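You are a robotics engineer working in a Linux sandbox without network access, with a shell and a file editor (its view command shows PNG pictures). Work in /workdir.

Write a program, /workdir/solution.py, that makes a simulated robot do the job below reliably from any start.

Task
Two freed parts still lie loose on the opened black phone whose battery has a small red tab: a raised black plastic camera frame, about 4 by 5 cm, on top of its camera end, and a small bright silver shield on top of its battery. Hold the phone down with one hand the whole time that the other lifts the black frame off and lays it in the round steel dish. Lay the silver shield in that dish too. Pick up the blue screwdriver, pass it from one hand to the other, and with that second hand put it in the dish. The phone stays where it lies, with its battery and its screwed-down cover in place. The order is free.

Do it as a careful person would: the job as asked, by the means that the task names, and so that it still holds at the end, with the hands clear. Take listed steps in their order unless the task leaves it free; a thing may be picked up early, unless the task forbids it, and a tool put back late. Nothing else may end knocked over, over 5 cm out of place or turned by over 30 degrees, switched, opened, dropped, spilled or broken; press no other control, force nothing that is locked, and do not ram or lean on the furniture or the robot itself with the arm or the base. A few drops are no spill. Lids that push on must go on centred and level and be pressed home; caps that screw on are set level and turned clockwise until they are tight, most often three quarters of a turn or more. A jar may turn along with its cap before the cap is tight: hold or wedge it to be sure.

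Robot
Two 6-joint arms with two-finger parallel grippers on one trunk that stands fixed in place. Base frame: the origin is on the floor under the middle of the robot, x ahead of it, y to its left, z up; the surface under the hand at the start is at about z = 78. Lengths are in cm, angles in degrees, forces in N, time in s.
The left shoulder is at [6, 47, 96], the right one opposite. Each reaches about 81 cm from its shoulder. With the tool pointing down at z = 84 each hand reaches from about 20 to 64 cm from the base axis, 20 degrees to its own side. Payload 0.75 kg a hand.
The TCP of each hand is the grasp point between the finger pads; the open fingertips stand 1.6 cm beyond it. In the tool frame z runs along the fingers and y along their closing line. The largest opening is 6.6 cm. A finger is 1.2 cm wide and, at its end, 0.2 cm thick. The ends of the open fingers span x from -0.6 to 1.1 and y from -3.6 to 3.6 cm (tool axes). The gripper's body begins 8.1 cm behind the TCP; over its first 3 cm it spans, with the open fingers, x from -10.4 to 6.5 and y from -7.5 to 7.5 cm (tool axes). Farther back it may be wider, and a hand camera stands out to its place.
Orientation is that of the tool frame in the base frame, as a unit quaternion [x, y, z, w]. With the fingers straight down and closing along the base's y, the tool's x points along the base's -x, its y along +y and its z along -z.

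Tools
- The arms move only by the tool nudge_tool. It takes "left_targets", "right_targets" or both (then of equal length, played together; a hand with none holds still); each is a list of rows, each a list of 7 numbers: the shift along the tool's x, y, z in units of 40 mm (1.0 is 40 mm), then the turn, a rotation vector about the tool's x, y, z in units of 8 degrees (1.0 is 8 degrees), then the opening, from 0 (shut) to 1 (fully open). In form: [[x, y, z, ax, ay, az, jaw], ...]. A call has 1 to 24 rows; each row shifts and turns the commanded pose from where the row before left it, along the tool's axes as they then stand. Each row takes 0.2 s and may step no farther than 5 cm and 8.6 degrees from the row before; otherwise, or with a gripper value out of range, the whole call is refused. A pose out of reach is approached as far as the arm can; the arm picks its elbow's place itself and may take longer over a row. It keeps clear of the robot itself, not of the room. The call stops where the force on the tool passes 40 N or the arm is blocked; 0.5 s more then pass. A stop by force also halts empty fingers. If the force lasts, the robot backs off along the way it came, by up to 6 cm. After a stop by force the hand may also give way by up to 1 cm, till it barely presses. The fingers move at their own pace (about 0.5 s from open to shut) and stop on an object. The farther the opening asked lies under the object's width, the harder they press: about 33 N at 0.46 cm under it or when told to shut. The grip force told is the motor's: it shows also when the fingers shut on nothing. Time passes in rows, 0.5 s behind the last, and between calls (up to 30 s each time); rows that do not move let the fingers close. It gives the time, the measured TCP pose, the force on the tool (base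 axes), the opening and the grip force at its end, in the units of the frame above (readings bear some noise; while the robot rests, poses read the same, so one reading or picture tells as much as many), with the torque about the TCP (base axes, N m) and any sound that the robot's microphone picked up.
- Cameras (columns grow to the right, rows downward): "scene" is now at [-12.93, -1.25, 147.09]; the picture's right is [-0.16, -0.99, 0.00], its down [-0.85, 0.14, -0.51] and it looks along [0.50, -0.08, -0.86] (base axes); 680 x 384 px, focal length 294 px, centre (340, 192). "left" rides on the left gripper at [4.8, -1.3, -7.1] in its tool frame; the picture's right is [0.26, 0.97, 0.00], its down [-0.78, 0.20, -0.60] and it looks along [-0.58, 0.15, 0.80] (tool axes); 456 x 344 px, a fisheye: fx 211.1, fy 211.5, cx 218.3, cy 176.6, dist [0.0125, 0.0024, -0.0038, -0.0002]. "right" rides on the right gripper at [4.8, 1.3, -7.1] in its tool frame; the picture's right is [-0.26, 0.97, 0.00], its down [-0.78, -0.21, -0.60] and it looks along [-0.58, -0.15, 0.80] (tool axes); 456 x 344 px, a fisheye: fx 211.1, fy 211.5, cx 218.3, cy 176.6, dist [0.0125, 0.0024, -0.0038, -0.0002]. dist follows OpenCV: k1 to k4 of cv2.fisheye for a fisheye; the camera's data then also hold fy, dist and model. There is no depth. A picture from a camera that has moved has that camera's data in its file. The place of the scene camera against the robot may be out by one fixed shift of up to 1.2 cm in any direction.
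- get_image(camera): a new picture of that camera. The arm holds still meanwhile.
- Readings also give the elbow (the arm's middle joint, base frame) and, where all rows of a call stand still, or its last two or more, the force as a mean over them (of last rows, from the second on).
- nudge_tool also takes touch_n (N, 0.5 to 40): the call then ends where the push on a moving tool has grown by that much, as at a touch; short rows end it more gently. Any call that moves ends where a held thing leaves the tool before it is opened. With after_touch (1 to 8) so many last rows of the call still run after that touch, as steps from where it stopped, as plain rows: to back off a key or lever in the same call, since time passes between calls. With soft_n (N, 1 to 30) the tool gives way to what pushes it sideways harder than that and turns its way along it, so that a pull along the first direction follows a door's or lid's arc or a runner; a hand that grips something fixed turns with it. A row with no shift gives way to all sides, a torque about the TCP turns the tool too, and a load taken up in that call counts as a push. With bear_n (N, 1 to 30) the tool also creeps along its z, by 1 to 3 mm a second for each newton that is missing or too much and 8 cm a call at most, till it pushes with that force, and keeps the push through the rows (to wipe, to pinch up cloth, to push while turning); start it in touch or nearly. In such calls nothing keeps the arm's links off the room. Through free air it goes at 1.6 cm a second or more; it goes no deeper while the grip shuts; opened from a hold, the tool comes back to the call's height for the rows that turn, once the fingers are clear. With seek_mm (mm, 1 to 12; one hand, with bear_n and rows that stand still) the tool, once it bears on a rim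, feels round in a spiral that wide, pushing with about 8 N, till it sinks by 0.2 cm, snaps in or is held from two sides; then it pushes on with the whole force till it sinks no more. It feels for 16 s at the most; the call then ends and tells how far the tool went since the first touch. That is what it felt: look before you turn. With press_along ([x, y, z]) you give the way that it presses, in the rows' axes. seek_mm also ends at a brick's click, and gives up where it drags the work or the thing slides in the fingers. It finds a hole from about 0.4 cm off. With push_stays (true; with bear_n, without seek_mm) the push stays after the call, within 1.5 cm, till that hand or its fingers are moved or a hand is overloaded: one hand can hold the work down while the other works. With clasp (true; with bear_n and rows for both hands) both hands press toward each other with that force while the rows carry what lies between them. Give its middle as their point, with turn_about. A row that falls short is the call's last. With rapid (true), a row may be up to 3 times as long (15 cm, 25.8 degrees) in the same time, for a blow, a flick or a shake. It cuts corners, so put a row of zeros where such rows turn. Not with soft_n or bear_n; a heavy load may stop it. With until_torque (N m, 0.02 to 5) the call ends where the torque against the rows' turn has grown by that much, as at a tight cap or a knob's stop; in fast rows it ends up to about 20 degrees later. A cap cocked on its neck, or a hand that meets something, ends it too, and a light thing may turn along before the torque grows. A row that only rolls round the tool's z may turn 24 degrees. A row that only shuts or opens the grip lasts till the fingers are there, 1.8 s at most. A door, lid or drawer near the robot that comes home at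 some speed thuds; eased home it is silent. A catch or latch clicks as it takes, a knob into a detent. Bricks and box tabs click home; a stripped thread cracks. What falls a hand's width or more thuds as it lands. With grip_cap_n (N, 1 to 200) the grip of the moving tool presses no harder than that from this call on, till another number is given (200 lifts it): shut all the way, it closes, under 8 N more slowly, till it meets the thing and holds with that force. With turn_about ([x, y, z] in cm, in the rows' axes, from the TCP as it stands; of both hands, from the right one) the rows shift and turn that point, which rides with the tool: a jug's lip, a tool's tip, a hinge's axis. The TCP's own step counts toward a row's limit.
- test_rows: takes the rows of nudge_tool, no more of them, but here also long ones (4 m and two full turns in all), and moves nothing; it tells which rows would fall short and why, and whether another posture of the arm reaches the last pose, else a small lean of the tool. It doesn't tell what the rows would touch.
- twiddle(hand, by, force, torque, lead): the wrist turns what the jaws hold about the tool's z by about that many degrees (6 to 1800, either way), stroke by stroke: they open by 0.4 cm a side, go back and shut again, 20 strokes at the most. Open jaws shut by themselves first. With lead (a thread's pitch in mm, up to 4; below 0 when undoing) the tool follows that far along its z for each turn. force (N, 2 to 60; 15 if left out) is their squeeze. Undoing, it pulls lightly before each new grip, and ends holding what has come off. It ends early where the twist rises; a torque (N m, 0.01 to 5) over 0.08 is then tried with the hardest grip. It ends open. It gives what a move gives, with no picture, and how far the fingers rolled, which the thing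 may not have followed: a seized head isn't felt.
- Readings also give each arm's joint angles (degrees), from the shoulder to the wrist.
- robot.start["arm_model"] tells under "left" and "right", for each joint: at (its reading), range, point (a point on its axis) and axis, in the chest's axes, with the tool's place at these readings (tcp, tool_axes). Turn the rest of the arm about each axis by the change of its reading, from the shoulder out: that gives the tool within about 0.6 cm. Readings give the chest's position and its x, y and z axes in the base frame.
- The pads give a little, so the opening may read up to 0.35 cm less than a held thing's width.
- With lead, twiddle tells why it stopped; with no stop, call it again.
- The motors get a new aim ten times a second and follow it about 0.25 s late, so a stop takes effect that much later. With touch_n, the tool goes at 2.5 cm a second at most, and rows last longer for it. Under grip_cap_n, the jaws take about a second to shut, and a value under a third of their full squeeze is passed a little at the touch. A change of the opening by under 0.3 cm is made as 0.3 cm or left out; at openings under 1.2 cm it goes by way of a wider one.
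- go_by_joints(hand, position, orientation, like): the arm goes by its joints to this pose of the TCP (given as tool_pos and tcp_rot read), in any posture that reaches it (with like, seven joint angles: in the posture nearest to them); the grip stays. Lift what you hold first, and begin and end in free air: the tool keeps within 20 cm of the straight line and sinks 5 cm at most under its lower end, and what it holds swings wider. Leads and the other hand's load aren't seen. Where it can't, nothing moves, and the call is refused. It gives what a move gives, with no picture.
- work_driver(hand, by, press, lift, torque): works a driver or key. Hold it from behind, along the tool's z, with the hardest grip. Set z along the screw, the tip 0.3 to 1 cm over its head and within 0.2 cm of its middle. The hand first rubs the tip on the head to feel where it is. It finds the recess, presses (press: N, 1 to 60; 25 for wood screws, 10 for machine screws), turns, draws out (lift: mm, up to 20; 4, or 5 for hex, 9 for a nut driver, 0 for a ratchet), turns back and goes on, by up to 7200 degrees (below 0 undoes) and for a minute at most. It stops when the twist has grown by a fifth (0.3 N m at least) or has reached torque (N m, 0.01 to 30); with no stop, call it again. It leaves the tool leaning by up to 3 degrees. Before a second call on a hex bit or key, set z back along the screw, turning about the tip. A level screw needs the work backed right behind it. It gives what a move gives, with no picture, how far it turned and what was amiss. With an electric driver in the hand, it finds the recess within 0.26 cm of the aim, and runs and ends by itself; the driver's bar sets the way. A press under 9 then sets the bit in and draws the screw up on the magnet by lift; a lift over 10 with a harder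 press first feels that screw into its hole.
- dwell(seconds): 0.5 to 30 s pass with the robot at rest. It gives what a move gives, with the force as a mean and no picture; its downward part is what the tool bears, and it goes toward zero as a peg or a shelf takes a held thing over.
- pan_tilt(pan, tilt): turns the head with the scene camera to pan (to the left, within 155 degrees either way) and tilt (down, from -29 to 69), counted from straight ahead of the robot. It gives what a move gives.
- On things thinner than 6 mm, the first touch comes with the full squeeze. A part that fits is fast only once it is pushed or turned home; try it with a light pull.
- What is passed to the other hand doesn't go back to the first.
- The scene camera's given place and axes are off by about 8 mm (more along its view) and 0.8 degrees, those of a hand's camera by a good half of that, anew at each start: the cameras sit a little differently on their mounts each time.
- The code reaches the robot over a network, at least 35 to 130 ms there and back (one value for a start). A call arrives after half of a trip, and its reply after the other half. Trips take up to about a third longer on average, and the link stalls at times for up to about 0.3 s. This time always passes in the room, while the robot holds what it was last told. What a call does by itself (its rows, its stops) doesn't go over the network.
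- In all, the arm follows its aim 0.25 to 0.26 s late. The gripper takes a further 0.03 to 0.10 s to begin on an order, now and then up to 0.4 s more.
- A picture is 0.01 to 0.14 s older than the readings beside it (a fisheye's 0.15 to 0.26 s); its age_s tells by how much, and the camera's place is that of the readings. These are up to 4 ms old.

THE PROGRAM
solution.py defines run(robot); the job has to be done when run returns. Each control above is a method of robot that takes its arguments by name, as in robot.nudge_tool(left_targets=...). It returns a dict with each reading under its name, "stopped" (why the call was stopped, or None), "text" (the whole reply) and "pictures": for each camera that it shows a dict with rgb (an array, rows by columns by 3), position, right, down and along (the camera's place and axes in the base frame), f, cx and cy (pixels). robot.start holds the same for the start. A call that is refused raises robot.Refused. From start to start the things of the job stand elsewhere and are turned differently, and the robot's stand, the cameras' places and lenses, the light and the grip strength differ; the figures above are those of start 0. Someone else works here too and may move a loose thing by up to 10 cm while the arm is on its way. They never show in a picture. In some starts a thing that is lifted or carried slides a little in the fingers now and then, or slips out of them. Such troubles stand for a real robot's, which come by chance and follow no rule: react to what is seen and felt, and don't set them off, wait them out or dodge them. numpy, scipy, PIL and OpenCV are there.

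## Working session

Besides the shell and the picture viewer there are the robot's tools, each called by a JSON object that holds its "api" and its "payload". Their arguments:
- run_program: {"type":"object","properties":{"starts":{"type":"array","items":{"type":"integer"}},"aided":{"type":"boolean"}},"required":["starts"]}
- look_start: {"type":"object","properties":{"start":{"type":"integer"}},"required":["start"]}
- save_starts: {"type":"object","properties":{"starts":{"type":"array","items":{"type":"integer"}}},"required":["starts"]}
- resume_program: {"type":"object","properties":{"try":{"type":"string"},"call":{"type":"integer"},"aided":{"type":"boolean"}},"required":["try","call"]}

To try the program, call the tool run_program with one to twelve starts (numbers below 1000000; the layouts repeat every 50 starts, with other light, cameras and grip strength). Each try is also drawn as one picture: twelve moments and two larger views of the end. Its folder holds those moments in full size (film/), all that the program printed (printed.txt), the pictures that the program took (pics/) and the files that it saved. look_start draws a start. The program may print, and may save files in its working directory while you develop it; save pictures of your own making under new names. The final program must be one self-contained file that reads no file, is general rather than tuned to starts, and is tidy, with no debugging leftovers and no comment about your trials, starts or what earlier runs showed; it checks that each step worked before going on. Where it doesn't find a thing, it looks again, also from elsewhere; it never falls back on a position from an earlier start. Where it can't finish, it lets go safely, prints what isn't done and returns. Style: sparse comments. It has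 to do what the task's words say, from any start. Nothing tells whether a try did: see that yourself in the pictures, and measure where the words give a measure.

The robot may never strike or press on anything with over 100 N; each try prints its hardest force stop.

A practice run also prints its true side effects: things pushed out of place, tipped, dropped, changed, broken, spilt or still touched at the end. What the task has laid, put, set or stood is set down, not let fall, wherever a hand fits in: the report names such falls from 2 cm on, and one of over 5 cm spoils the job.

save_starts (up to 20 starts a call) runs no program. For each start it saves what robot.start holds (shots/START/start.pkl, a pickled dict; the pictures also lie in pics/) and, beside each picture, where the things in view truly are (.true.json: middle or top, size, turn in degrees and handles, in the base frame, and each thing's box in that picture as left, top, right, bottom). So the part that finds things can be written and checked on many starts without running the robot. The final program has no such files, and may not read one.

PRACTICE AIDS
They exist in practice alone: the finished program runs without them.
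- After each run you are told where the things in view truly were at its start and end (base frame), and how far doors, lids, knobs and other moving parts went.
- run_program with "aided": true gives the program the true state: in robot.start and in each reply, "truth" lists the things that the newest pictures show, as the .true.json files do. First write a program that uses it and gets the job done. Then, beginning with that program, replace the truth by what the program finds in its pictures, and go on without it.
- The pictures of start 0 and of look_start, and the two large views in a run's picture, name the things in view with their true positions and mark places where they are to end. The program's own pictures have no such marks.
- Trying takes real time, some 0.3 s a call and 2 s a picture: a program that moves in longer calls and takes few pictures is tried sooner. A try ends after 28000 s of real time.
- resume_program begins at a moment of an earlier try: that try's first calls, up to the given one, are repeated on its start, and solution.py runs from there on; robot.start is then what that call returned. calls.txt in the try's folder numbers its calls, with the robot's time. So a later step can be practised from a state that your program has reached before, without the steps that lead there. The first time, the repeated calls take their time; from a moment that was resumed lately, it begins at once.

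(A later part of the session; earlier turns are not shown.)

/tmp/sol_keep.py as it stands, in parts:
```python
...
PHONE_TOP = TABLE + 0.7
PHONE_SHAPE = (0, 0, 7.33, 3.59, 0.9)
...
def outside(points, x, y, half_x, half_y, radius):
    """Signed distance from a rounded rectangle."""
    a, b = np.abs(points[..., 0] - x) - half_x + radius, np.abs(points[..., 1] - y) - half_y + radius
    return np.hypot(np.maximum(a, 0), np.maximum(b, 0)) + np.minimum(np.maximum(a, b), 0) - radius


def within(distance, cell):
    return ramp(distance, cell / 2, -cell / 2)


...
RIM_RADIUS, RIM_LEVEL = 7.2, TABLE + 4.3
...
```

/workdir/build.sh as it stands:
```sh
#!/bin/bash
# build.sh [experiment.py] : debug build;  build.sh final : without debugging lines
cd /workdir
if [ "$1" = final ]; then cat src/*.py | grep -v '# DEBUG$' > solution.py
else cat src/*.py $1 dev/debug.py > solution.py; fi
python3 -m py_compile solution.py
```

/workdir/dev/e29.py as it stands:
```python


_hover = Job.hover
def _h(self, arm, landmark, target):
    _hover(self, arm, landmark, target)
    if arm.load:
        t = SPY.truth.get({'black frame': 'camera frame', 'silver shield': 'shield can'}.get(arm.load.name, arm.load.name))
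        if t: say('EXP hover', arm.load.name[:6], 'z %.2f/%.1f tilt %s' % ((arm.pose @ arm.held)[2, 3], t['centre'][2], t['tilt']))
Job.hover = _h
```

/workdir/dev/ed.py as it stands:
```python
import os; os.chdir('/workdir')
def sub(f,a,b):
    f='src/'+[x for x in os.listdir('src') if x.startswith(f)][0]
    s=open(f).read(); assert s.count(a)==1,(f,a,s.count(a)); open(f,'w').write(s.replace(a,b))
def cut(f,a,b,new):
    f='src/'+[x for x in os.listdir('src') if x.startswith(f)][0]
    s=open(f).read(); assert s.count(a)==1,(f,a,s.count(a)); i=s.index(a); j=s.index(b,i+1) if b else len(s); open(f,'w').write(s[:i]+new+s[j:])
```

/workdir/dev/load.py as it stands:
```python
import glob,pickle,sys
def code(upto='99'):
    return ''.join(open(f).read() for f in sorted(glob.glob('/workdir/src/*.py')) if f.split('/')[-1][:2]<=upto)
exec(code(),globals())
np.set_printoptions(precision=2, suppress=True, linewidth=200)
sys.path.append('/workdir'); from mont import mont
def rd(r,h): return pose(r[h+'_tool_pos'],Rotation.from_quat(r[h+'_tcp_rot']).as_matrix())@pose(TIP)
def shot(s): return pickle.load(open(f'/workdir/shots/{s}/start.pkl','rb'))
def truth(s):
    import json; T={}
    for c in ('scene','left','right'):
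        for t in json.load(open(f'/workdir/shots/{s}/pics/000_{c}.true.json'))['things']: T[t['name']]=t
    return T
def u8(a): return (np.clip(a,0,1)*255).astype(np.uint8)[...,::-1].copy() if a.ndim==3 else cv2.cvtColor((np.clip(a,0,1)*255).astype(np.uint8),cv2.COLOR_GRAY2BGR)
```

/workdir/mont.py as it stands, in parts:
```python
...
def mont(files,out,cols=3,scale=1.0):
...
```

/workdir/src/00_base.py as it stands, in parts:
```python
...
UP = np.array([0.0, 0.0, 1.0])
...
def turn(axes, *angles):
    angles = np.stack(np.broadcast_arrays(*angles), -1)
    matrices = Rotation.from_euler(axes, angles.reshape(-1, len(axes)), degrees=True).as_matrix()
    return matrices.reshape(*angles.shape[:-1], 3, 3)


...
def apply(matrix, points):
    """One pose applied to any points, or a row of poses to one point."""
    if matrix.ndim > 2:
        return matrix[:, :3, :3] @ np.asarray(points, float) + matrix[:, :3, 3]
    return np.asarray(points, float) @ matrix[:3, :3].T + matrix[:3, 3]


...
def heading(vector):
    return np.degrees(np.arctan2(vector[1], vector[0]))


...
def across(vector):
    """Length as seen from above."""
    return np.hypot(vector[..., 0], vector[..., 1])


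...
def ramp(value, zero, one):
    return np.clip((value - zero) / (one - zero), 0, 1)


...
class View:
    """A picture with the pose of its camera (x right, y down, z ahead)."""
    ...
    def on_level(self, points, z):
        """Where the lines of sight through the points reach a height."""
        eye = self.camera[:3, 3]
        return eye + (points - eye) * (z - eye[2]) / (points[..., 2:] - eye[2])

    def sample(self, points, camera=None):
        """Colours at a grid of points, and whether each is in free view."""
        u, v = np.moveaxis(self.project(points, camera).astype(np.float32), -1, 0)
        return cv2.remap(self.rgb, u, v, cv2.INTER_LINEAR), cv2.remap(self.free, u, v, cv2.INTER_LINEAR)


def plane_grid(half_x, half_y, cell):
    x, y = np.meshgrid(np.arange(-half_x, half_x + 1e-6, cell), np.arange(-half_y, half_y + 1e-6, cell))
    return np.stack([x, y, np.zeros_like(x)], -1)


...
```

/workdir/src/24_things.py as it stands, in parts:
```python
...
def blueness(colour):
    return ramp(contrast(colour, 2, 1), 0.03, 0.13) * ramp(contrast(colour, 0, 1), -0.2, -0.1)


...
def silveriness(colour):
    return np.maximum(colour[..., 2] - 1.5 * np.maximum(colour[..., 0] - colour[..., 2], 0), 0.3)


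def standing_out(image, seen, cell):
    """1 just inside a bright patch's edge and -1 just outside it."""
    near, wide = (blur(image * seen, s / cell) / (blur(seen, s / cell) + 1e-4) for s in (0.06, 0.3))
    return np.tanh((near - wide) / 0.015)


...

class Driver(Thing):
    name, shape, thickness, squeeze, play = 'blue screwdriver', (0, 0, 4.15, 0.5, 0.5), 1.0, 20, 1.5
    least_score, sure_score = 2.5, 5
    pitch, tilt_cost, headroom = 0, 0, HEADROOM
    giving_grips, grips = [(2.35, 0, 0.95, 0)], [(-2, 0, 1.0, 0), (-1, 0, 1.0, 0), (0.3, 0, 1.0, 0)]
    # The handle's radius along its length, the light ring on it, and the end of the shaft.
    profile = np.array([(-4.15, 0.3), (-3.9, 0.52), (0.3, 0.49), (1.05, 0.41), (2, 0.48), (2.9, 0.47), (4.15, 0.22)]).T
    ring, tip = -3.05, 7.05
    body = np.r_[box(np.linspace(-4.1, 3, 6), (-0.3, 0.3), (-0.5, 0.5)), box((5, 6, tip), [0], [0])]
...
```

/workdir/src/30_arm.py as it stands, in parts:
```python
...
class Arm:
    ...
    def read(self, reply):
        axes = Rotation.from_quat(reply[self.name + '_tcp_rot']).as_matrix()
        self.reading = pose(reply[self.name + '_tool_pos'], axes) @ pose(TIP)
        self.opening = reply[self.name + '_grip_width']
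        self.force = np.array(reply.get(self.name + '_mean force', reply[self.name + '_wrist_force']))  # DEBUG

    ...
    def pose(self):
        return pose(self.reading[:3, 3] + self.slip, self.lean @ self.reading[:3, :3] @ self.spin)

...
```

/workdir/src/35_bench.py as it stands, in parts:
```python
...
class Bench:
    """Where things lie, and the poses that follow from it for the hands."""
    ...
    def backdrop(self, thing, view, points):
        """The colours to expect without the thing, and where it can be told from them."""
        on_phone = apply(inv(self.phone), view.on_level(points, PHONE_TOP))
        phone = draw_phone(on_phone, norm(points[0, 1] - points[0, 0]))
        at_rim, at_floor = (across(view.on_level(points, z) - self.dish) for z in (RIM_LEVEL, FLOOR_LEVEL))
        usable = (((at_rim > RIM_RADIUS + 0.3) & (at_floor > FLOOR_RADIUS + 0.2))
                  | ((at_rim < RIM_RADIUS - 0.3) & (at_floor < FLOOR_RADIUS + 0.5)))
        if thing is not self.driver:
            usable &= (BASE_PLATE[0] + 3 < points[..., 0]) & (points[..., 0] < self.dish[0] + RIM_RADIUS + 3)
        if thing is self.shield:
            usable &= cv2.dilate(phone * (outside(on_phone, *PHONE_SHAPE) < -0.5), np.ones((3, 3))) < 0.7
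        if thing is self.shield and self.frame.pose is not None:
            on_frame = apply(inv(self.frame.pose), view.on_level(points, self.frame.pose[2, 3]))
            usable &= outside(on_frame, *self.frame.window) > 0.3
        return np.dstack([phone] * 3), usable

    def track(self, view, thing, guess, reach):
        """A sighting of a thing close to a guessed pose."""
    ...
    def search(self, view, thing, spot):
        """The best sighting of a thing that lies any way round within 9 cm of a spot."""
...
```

View /workdir/v/a.png

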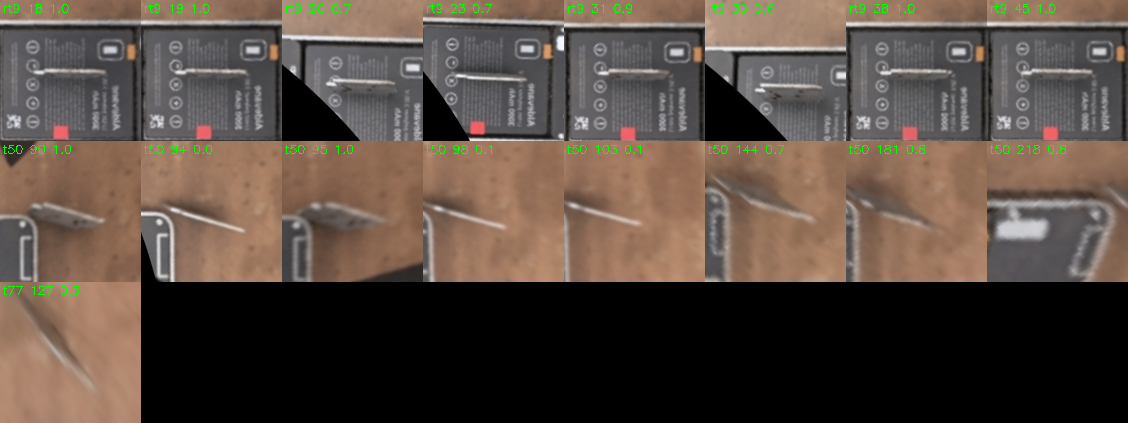

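```bash
cd /workdir && python3 - <<'E'
exec(open('/workdir/dev/ed.py').read())
sub('24',"""class Driver(Thing):""",'''class UprightShield(Shield):
    """The shield after a fall that left it on its edge, which shows as a bright line."""
    shape, thickness, face_height, least_score = (0, 0, 1.81, 0.07, 0), 1.8, 0.9, 0.6
    grips = [(0, 0, 2, 0)]

    def evidence(self, colour, seen, expected, cell):
        return standing_out(silveriness(colour), seen, cell), blueness(colour)

    def weights(self, points, cell):
        edge = outside(points, *self.shape)
        beyond = within(outside(points, 0, 0, 2.6, 0.07, 0), cell) - within(edge, cell)
        return 2.3 * within(edge, cell) - within(edge - 0.14, cell) - beyond, -within(edge - 0.8, cell)


class Driver(Thing):''')
sub('35',"""        if thing is self.shield:
            usable""","""        if isinstance(thing, Shield):
            usable""")
sub('35',"if thing is self.shield and self.frame.pose","if isinstance(thing, Shield) and self.frame.pose")
E
cat > dev/t6.py <<'E'
exec(open('/workdir/dev/load.py').read())
def say(*a): pass
def verdict(*a): return ''
if len(sys.argv)>1: exec(open(sys.argv[1]).read())
for c in pickle.load(open('/workdir/dev/edge_cases.pkl','rb')):
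    v=View.__new__(View);v.__dict__=c['view']
    b=Bench();b.phone=c['phone'];b.dish=c['dish']
    T=UprightShield();cen=np.array(c['t']['centre']);T.guess=cen
    s=b.search(v,T,c['aim'])
    e=s.pose[:3,3]-cen
    print(c['run'],c['i'],'VIS' if c['vis'] else '   ','q%.1f'%c['q'],'aim %.0f'%across(c['aim']-cen),'%.2f'%s.score,e.round(1),round(heading(s.pose[:3,0])-c['t']['yaw']-90)%180,'dish' if across(s.pose[:3,3]-b.dish)<8 else '',s.pose[2,:2])
E
export OMP_NUM_THREADS=1; python3 dev/t6.py
```

```text
047_start9 18 VIS q1.0 aim 1 0.97 [1.7 1.6 0. ] 89  [0. 0.]
047_start9 19 VIS q1.0 aim 2 0.90 [1.8 1.6 0. ] 90  [0. 0.]
047_start9 20 VIS q0.7 aim 9 0.91 [3.9 2.3 0. ] 89  [0. 0.]
047_start9 21     q0.3 aim 9 0.82 [7.3 1.7 0. ] 89  [0. 0.]
047_start9 22     q1.0 aim 8 0.74 [-6.6 -0.6 -0.7] 93  [0. 0.]
047_start9 23 VIS q0.7 aim 6 0.92 [1.3 1.8 0. ] 89  [0. 0.]
047_start9 24     q0.0 aim 19 0.91 [13.5 -4.3 -0.7] 86 dish [0. 0.]
047_start9 25     q0.0 aim 21 0.74 [ 16.2 -11.5  -0.7] 134  [0. 0.]
047_start9 26     q0.0 aim 19 0.89 [13.7 -4.5 -0.7] 87 dish [0. 0.]
047_start9 27     q0.0 aim 27 0.54 [24.1 -1.1 -0.5] 93 dish [0. 0.]
047_start9 28     q0.0 aim 21 0.66 [21.9 16.3 -0.7] 117  [0. 0.]
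047_start9 29     q0.0 aim 12 0.96 [7.9 0.1 0. ] 86  [0. 0.]
047_start9 30     q0.0 aim 20 0.64 [15.5 -8.5 -0.7] 123  [0. 0.]
047_start9 31 VIS q0.9 aim 2 0.66 [-1.4 -1.7  0. ] 177  [0. 0.]
047_start9 32     q0.0 aim 19 0.70 [14.  -3.9 -0.7] 84 dish [0. 0.]
047_start9 33     q0.0 aim 19 0.88 [13.9 -4.3 -0.7] 90 dish [0. 0.]
047_start9 34     q0.0 aim 25 0.59 [28.4 10.5 -0.7] 165  [0. 0.]
047_start9 35     q0.2 aim 22 0.67 [22.1 20.3 -0.7] 111  [0. 0.]
047_start9 36 VIS q0.6 aim 10 0.95 [ 8.7  2.6 -0.7] 87  [0. 0.]
047_start9 37     q0.0 aim 19 0.84 [14.7 -7.1 -0.7] 116 dish [0. 0.]
047_start9 38 VIS q1.0 aim 3 0.68 [-1.7  3.4  0. ] 177  [0. 0.]
047_start9 39     q0.0 aim 21 0.68 [14.1 -7.9 -0.7] 110  [0. 0.]
047_start9 40     q0.0 aim 19 0.85 [14.  -3.8 -0.7] 85 dish [0. 0.]
047_start9 41     q0.0 aim 27 0.51 [24.2 -2.7 -0.5] 69 dish [0. 0.]
047_start9 42     q0.0 aim 21 0.76 [14.1 -2.1 -0.7] 67 dish [0. 0.]
047_start9 43     q0.1 aim 12 0.88 [8.1 0.7 0. ] 90  [0. 0.]
047_start9 44     q0.0 aim 21 0.79 [15.6 -8.1 -0.7] 124 dish [0. 0.]
047_start9 45 VIS q1.0 aim 2 0.67 [-1.7  3.4  0. ] 177  [0. 0.]
048_start50 90 VIS q1.0 aim 3 0.88 [-2.   4.4  0.7] 163  [0. 0.]
048_start50 91     q0.0 aim 7 0.47 [12.1 -0.2  0. ] 22  [0. 0.]
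048_start50 92     q1.0 aim 8 1.01 [-1.8  5.1  0.7] 163  [0. 0.]
048_start50 93     q0.9 aim 9 0.77 [-6.9  3.9  0.7] 163  [0. 0.]
048_start50 94 VIS q0.0 aim 8 0.77 [-1.1  0.5  0.5] 92  [-0.25  0.  ]
048_start50 95 VIS q1.0 aim 9 0.62 [-12.2   0.6   0.7] 69  [0. 0.]
048_start50 96     q0.0 aim 12 0.61 [19.5 -6.2  0. ] 69  [0. 0.]
048_start50 98 VIS q0.1 aim 13 0.63 [-6.8 -0.3  0. ] 73  [0. 0.]
048_start50 103 VIS q0.1 aim 14 0.65 [-5.9 -0.4  0. ] 76  [0. 0.]
048_start50 144 VIS q0.7 aim 16 0.74 [-5.3 -0.4  0. ] 75  [0. 0.]
048_start50 181 VIS q0.8 aim 16 0.62 [-10.8  -1.    0. ] 73  [0. 0.]
048_start50 218 VIS q0.8 aim 16 0.65 [-6.6 -0.1  0.7] 75  [0. 0.]
048_start77 127 VIS q0.5 aim 30 0.22 [ -6.6 -32.7   0. ] 132  [0. 0.]
048_start77 132     q0.0 aim 35 0.37 [ -3.9 -40.4   0. ] 129  [0. 0.]
```

```bash
cd /workdir && cat > dev/tU.py <<'E'
def evidence(self, colour, seen, expected, cell):
    size = 2 * round(0.2 / cell) + 1
    thin = cv2.morphologyEx(silveriness(colour), cv2.MORPH_TOPHAT, np.ones((size, size)))
    return ramp(thin, 0.03, 0.25), blueness(colour)
def weights(self, points, cell):
    edge = outside(points, 0, 0, 1.81, 0.12, 0)
    return 2 * within(edge, cell) - within(outside(points, 0, 0, 2.6, 0.45, 0), cell), -within(edge - 0.8, cell)
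UprightShield.evidence=evidence;UprightShield.weights=weights
E
export OMP_NUM_THREADS=1; python3 dev/t6.py dev/tU.py | sort -k6 | awk '{print}' | cut -c1-90
```

```text
048_start77 132     q0.0 aim 35 0.05 [ -4.4 -41.8   0. ] 39  [0. 0.]
048_start50 91     q0.0 aim 7 0.12 [1.5 1.1 0. ] 93  [0. 0.]
047_start9 35     q0.2 aim 22 0.13 [25.1  2.9 -0.7] 126 dish [0. 0.]
047_start9 27     q0.0 aim 27 0.18 [24.2  1.7 -0.3] 130 dish [-0.1   0.37]
048_start50 93     q0.9 aim 9 0.22 [-3.4  1.8  0.7] 166  [0. 0.]
047_start9 41     q0.0 aim 27 0.24 [23.2 -5.3 -0.5] 29 dish [0. 0.]
048_start50 96     q0.0 aim 12 0.25 [17.3 -6.3 -0. ] 80 dish [0. 0.]
047_start9 25     q0.0 aim 21 0.25 [17.9 -2.3 -0.5] 146 dish [0. 0.]
047_start9 34     q0.0 aim 25 0.25 [24.7  2.  -0.7] 116 dish [0. 0.]
047_start9 26     q0.0 aim 19 0.27 [13.7 -5.1 -0.7] 91 dish [0. 0.]
047_start9 24     q0.0 aim 19 0.28 [13.5 -4.4 -0.7] 88 dish [0. 0.]
047_start9 43     q0.1 aim 12 0.30 [8.  1.3 0. ] 88  [0. 0.]
047_start9 39     q0.0 aim 21 0.31 [13.8 -6.9 -0.7] 102  [0. 0.]
047_start9 28     q0.0 aim 21 0.31 [14.1 -1.9 -0.7] 65 dish [0. 0.]
047_start9 40     q0.0 aim 19 0.31 [14.1 -2.5 -0.7] 78 dish [0. 0.]
047_start9 33     q0.0 aim 19 0.31 [19.4  4.6 -0.7] 21 dish [0. 0.]
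048_start50 92     q1.0 aim 8 0.33 [-1.8  5.2  0.7] 165  [0. 0.]
047_start9 37     q0.0 aim 19 0.34 [14.2 -5.9 -0.7] 107 dish [0. 0.]
047_start9 21     q0.3 aim 9 0.36 [-3.4  5.1 -0.7] 178  [0. 0.]
047_start9 42     q0.0 aim 21 0.36 [14.1 -2.2 -0.7] 69 dish [0. 0.]
047_start9 30     q0.0 aim 20 0.36 [15.4 -8.5 -0.7] 123  [0. 0.]
047_start9 22     q1.0 aim 8 0.37 [-4.2 -2.3  0. ] 178  [0. 0.]
047_start9 32     q0.0 aim 19 0.38 [14.2 -3.1 -0.7] 78 dish [0. 0.]
047_start9 44     q0.0 aim 21 0.38 [15.7 -8.1 -0.7] 124 dish [0. 0.]
047_start9 29     q0.0 aim 12 0.45 [16.1 -7.1 -0.7] 111 dish [0. 0.]
047_start9 18 VIS q1.0 aim 1 0.39 [-2.5  3.8  0. ] 178  [0. 0.]
047_start9 36 VIS q0.6 aim 10 0.39 [ 2.6 -1.1  0. ] 178  [0. 0.]
048_start50 98 VIS q0.1 aim 13 0.24 [-1.9  0.1  0.7] 91  [0. 0.]
048_start50 103 VIS q0.1 aim 14 0.31 [-2.3  0.2  0.7] 91  [0. 0.]
048_start50 218 VIS q0.8 aim 16 0.29 [-10.1  -0.4   0. ] 74  [0. 0.]
048_start50 181 VIS q0.8 aim 16 0.38 [-11.5  -0.5   0. ] 74  [0. 0.]
048_start50 144 VIS q0.7 aim 16 0.42 [-11.7  -1.1   0. ] 74  [0. 0.]
047_start9 19 VIS q1.0 aim 2 0.35 [-2.7  3.8  0. ] 178  [0. 0.]
047_start9 45 VIS q1.0 aim 2 0.41 [5.  3.8 0. ] 178  [0. 0.]
047_start9 31 VIS q0.9 aim 2 0.45 [-3.4 -2.3  0. ] 178  [0. 0.]
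048_start50 90 VIS q1.0 aim 3 0.37 [-5.4  0.5  0.7] 74  [0. 0.]
047_start9 38 VIS q1.0 aim 3 0.44 [-3.5 -2.3  0. ] 178  [0. 0.]
048_start77 127 VIS q0.5 aim 30 0.03 [ -6.  -32.5   0. ] 137  [0. 0.]
047_start9 23 VIS q0.7 aim 6 0.35 [-3.5 -2.5  0. ] 0  [0. 0.]
048_start50 94 VIS q0.0 aim 8 0.47 [-0.1  0.5  0.4] 91  [-0.19  0.  ]
047_start9 20 VIS q0.7 aim 9 0.39 [ 2.5 -1.5  0. ] 179  [0. 0.]
048_start50 95 VIS q1.0 aim 9 0.50 [-13.3   0.6   0.7] 74  [0. 0.]
```

```bash
cd /workdir && sed -n 8,50p src/20_phone.py && cat > dev/t7.py <<'E'
exec(open('/workdir/dev/load.py').read())
def say(*a): pass
def verdict(*a): return ''
exec(open(sys.argv[1]).read())
ims=[]
for c in pickle.load(open('/workdir/dev/edge_cases.pkl','rb')):
    if not c['vis']: continue
    v=View.__new__(View);v.__dict__=c['view']
    b=Bench();b.phone=c['phone'];b.dish=c['dish']
    T=UprightShield();cen=np.array(c['t']['centre']);T.guess=cen
    s=b.track(v,T,pose(cen,turn('z',c['t']['yaw']+90)),0.9)
    print(c['run'],c['i'],'%.2f'%s.score,(s.pose[:3,3]-cen).round(1))
    P=cen+UP*.9+plane_grid(5,5,.07);col,seen=v.sample(P);ex,us=b.backdrop(T,v,P)
    e=T.evidence(col,seen*us,ex,.07)[0]
    im=u8(np.dstack([e,e*us,e*us]));im[...,0]=np.maximum(im[...,0],80*~us);ims.append(im)
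mont(ims[:16],'/workdir/v/a.png',8,1)
E
export OMP_NUM_THREADS=1; rm -f v/a.png; python3 dev/t7.py dev/tU.py
```

```text
SHIELD_SEAT = (-1.44, -0.02)
SHIELD_SHAPE = (0, 0, 1.81, 0.9, 0)
# Brightness, then middle, half sizes and corner radius, in the order of painting.
PHONE_PATCHES = [
    (0.80, *PHONE_SHAPE), (0.29, 0, 0, 7.15, 3.36, 0.75), (0.45, -7.3, -0.03, 0.2, 0.44, 0),
    (0.16, -0.92, 0, 3.92, 3.33, 0), (0.29, -0.92, 0, 3.72, 3.05, 0.2),
    (0.88, -6.03, 0.55, 0.44, 0.26, 0), (0.58, -5.28, -1.3, 0.22, 0.57, 0),
    (0.55, -3.92, 2.1, 0.39, 0.38, 0), (0.37, -3.85, -0.55, 0.16, 1.8, 0), (0.35, -1.05, 0.05, 1.12, 2.5, 0),
    (0.55, -1.26, 2.72, 0.43, 0.38, 0), (0.46, 0.7, 1.48, 0.19, 1.08, 0), (0.37, 1.2, 1.0, 0.12, 1.6, 0),
    (0.44, 1.85, 1.33, 0.18, 1.23, 0), (0.42, 1.53, -1.91, 0.77, 0.59, 0.3), (0.29, 1.53, -1.91, 0.62, 0.44, 0.2),
    (0.78, 1.5, -1.91, 0.4, 0.21, 0), (0.55, 2.7, -1.78, 0.23, 0.42, 0), (0.88, 4.14, -2.3, 0.89, 0.43, 0.2),
    (0.60, 6.8, -1.24, 0.38, 1.22, 0.1), (0.29, 6.85, -1.24, 0.28, 1.07, 0),
    (0.75, 6.43, 1.8, 0.56, 0.53, 0.2), (0.18, 6.48, 1.78, 0.27, 0.27, 0.27), (0.60, 3.87, 1.93, 0.1, 0.1, 0.1),
    *[(0.82, x, y, 0.16, 0.16, 0.16) for x, y in ((3.63, 3.08), (5.22, 3.08), (3.6, -3.1), (6.55, -3.1))],
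    *[(value, -2.85, y, r, r, r) for y in (2.12, 1.07, -1.02, -2.08) for value, r in ((0.55, 0.37), (0.33, 0.28))]]
PHONE_TRACK = [(-6.5, 3.25), (-6.5, 1.35), (-6.95, 1.03), (-6.95, -0.02),
               (-6.27, -0.57), (-6.27, -1.8), (-6.82, -1.92), (-6.82, -3.25)]


def outside(points, x, y, half_x, half_y, radius):
    """Signed distance from a rounded rectangle."""
    a, b = np.abs(points[..., 0] - x) - half_x + radius, np.abs(points[..., 1] - y) - half_y + radius
    return np.hypot(np.maximum(a, 0), np.maximum(b, 0)) + np.minimum(np.maximum(a, b), 0) - radius


def within(distance, cell):
    return ramp(distance, cell / 2, -cell / 2)


def draw_phone(points, cell, loose_parts=False):
    image = np.full(points.shape[:2], 0.52)
    patches = PHONE_PATCHES
    if loose_parts:
        patches = patches + [(0.26, *FRAME_SEAT, *FRAME_SHAPE[2:]), (0.85, *SHIELD_SEAT, *SHIELD_SHAPE[2:])]
    for value, *shape in patches:
        image += (value - image) * within(outside(points, *shape), cell)
    track = np.full(image.shape, np.inf)
    for a, b in zip(np.array(PHONE_TRACK), np.array(PHONE_TRACK[1:])):
        along = np.clip((points[..., :2] - a) @ (b - a) / ((b - a) @ (b - a)), 0, 1)
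        track = np.minimum(track, norm(points[..., :2] - a - along[..., None] * (b - a), axis=-1))
    return (image + 0.025 / cell * np.clip(1 - track / cell, 0, 1)).astype(np.float32)


047_start9 18 0.36 [-0.1 -0.   0. ]
047_start9 19 0.35 [0. 0. 0.]
047_start9 20 0.21 [0.1 0.6 0. ]
047_start9 23 0.28 [-0.2  0.3  0. ]
047_start9 31 0.28 [-0.3  0.   0. ]
047_start9 36 0.17 [0.4 0.8 0. ]
047_start9 38 0.32 [-0.1  0.1  0. ]
047_start9 45 0.33 [0.1 0.  0. ]
048_start50 90 -0.00 [1.  0.1 0. ]
048_start50 94 -0.04 [ 1.5 -0.5  0. ]
048_start50 95 0.00 [-0.4  0.9  0.3]
048_start50 98 0.00 [ 1.5 -0.9  0. ]
048_start50 103 0.00 [ 0.9 -0.3  0. ]
048_start50 144 -0.00 [-0.3  1.1  0. ]
048_start50 181 0.00 [0.2 0.2 0. ]
048_start50 218 -0.08 [ 1.  -1.1  0. ]
048_start77 127 0.13 [-0.1  0.6  0. ]
```

View /workdir/v/a.png

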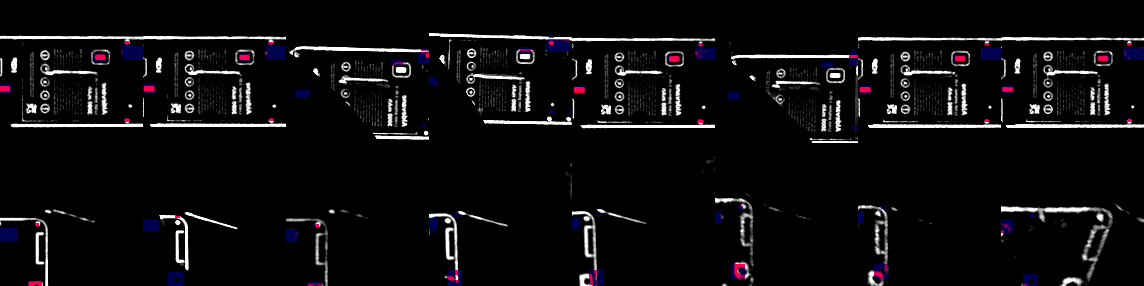

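```bash
cd /workdir && cat > dev/tU.py <<'E'
def evidence(self, colour, seen, expected, cell):
    size = 2 * round(0.2 / cell) + 1
    thin = cv2.morphologyEx(silveriness(colour), cv2.MORPH_TOPHAT, np.ones((size, size)))
    return ramp(thin, 0.03, 0.2), blueness(colour)
def weights(self, points, cell):
    edge = outside(points, 0, 0, 1.81, 0.1, 0)
    return 1.4 * within(edge, cell) - 0.4*within(outside(points, 0, 0, 2.4, 0.4, 0), cell), -within(edge - 0.8, cell)
UprightShield.evidence=evidence;UprightShield.weights=weights
_b=Bench.backdrop
def backdrop(self, thing, view, points):
    e,u=_b(self,thing,view,points)
    on_phone = apply(inv(self.phone), view.on_level(points, PHONE_TOP))
    u&=np.abs(outside(on_phone,*PHONE_SHAPE))>0.6
    u&=across(view.on_level(points, RIM_LEVEL) - self.dish)>RIM_RADIUS+0.8
    return e,u
Bench.backdrop=backdrop
E
export OMP_NUM_THREADS=1; python3 dev/t6.py dev/tU.py | cut -c1-90
```

```text
047_start9 18 VIS q1.0 aim 1 0.52 [-0.2  0.   0. ] 178  [0. 0.]
047_start9 19 VIS q1.0 aim 2 0.52 [-0.1  0.   0. ] 178  [0. 0.]
047_start9 20 VIS q0.7 aim 9 0.47 [ 3.8 -1.5  0. ] 178  [0. 0.]
047_start9 21     q0.3 aim 9 0.53 [ 4.3  5.2 -0.7] 178  [0. 0.]
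047_start9 22     q1.0 aim 8 0.14 [-5.1 -0.4  0. ] 94  [0. 0.]
047_start9 23 VIS q0.7 aim 6 0.42 [ 3.5 -2.3  0. ] 178  [0. 0.]
047_start9 24     q0.0 aim 19 0.08 [13.5 -3.2 -0.7] 79 dish [0. 0.]
047_start9 25     q0.0 aim 21 0.00 [28.8  6.7 -0.7] 177  [0. 0.]
047_start9 26     q0.0 aim 19 0.00 [25.1  7.  -0.7] 84  [0. 0.]
047_start9 27     q0.0 aim 27 0.32 [27.7  9.2 -0.7] 163  [0. 0.]
047_start9 28     q0.0 aim 21 0.34 [27.7 11.2 -0.7] 158  [0. 0.]
047_start9 29     q0.0 aim 12 0.39 [7.2 0.1 0. ] 88  [0. 0.]
047_start9 30     q0.0 aim 20 0.36 [15.5 -8.6 -0.7] 122  [0. 0.]
047_start9 31 VIS q0.9 aim 2 0.43 [-0.2  0.   0. ] 178  [0. 0.]
047_start9 32     q0.0 aim 19 0.30 [24.4 12.  -0.7] 138  [0. 0.]
047_start9 33     q0.0 aim 19 0.00 [23.4  6.6 -0.7] 80  [0. 0.]
047_start9 34     q0.0 aim 25 0.44 [29.3 10.3 -0.7] 172  [0. 0.]
047_start9 35     q0.2 aim 22 0.35 [25.1 14.4 -0.7] 132  [0. 0.]
047_start9 36 VIS q0.6 aim 10 0.64 [ 3.5  4.9 -0.7] 178  [0. 0.]
047_start9 37     q0.0 aim 19 0.00 [ 25.8 -14.8  -0.7] 61  [0. 0.]
047_start9 38 VIS q1.0 aim 3 0.51 [-0.  0.  0.] 178  [0. 0.]
047_start9 39     q0.0 aim 21 0.00 [27.4  6.4 -0.7] 179  [0. 0.]
047_start9 40     q0.0 aim 19 0.00 [23.6  6.9 -0.7] 57  [0. 0.]
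047_start9 41     q0.0 aim 27 0.04 [28.2  8.7 -0.7] 133  [0. 0.]
047_start9 42     q0.0 aim 21 0.34 [27.9 11.2 -0.7] 161  [0. 0.]
047_start9 43     q0.1 aim 12 0.30 [ 5.4 -1.7  0. ] 177  [0. 0.]
047_start9 44     q0.0 aim 21 0.00 [ 22.6 -17.7  -0.7] 163  [0. 0.]
047_start9 45 VIS q1.0 aim 2 0.48 [-0.1  0.   0. ] 178  [0. 0.]
048_start50 90 VIS q1.0 aim 3 0.36 [-2.6  1.8  0.7] 164  [0. 0.]
048_start50 91     q0.0 aim 7 0.13 [1.2 1.  0. ] 93  [0. 0.]
048_start50 92     q1.0 aim 8 0.38 [-2.4  2.5  0.7] 164  [0. 0.]
048_start50 93     q0.9 aim 9 0.36 [-3.4  1.4  0.7] 164  [0. 0.]
048_start50 94 VIS q0.0 aim 8 0.52 [-0.2  0.4  0.3] 91  [-0.19 -0.  ]
048_start50 95 VIS q1.0 aim 9 0.32 [-3.3  1.9  0.7] 164  [0. 0.]
048_start50 96     q0.0 aim 12 0.18 [18.9 -6.2  0. ] 70 dish [0. 0.]
048_start50 98 VIS q0.1 aim 13 0.32 [-1.9  0.1  0.7] 91  [0.36 0.  ]
048_start50 103 VIS q0.1 aim 14 0.35 [-2.1 -0.1  0.7] 92  [0.36 0.  ]
048_start50 144 VIS q0.7 aim 16 0.06 [-14.5  -1.2   0.3] 4  [0.19 0.  ]
048_start50 181 VIS q0.8 aim 16 0.25 [-11.4  -0.4   0. ] 74  [0. 0.]
048_start50 218 VIS q0.8 aim 16 0.19 [-12.7  -2.8   0. ] 4  [0. 0.]
048_start77 127 VIS q0.5 aim 30 0.06 [ -6.1 -32.4   0. ] 141  [0. 0.]
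048_start77 132     q0.0 aim 35 0.16 [ -4.4 -42.1   0. ] 39  [0. 0.]
```

```bash
cd /workdir && python3 - <<'E'
exec(open('/workdir/dev/ed.py').read())
cut('24',"class UprightShield(Shield):","class Driver(Thing):","")
sub('35',"""        if isinstance(thing, Shield):
            usable""","""        if thing is self.shield:
            usable""")
sub('35',"if isinstance(thing, Shield) and self.frame.pose","if thing is self.shield and self.frame.pose")
E
./build.sh dev/e29.py
```

```text
(no output)
```

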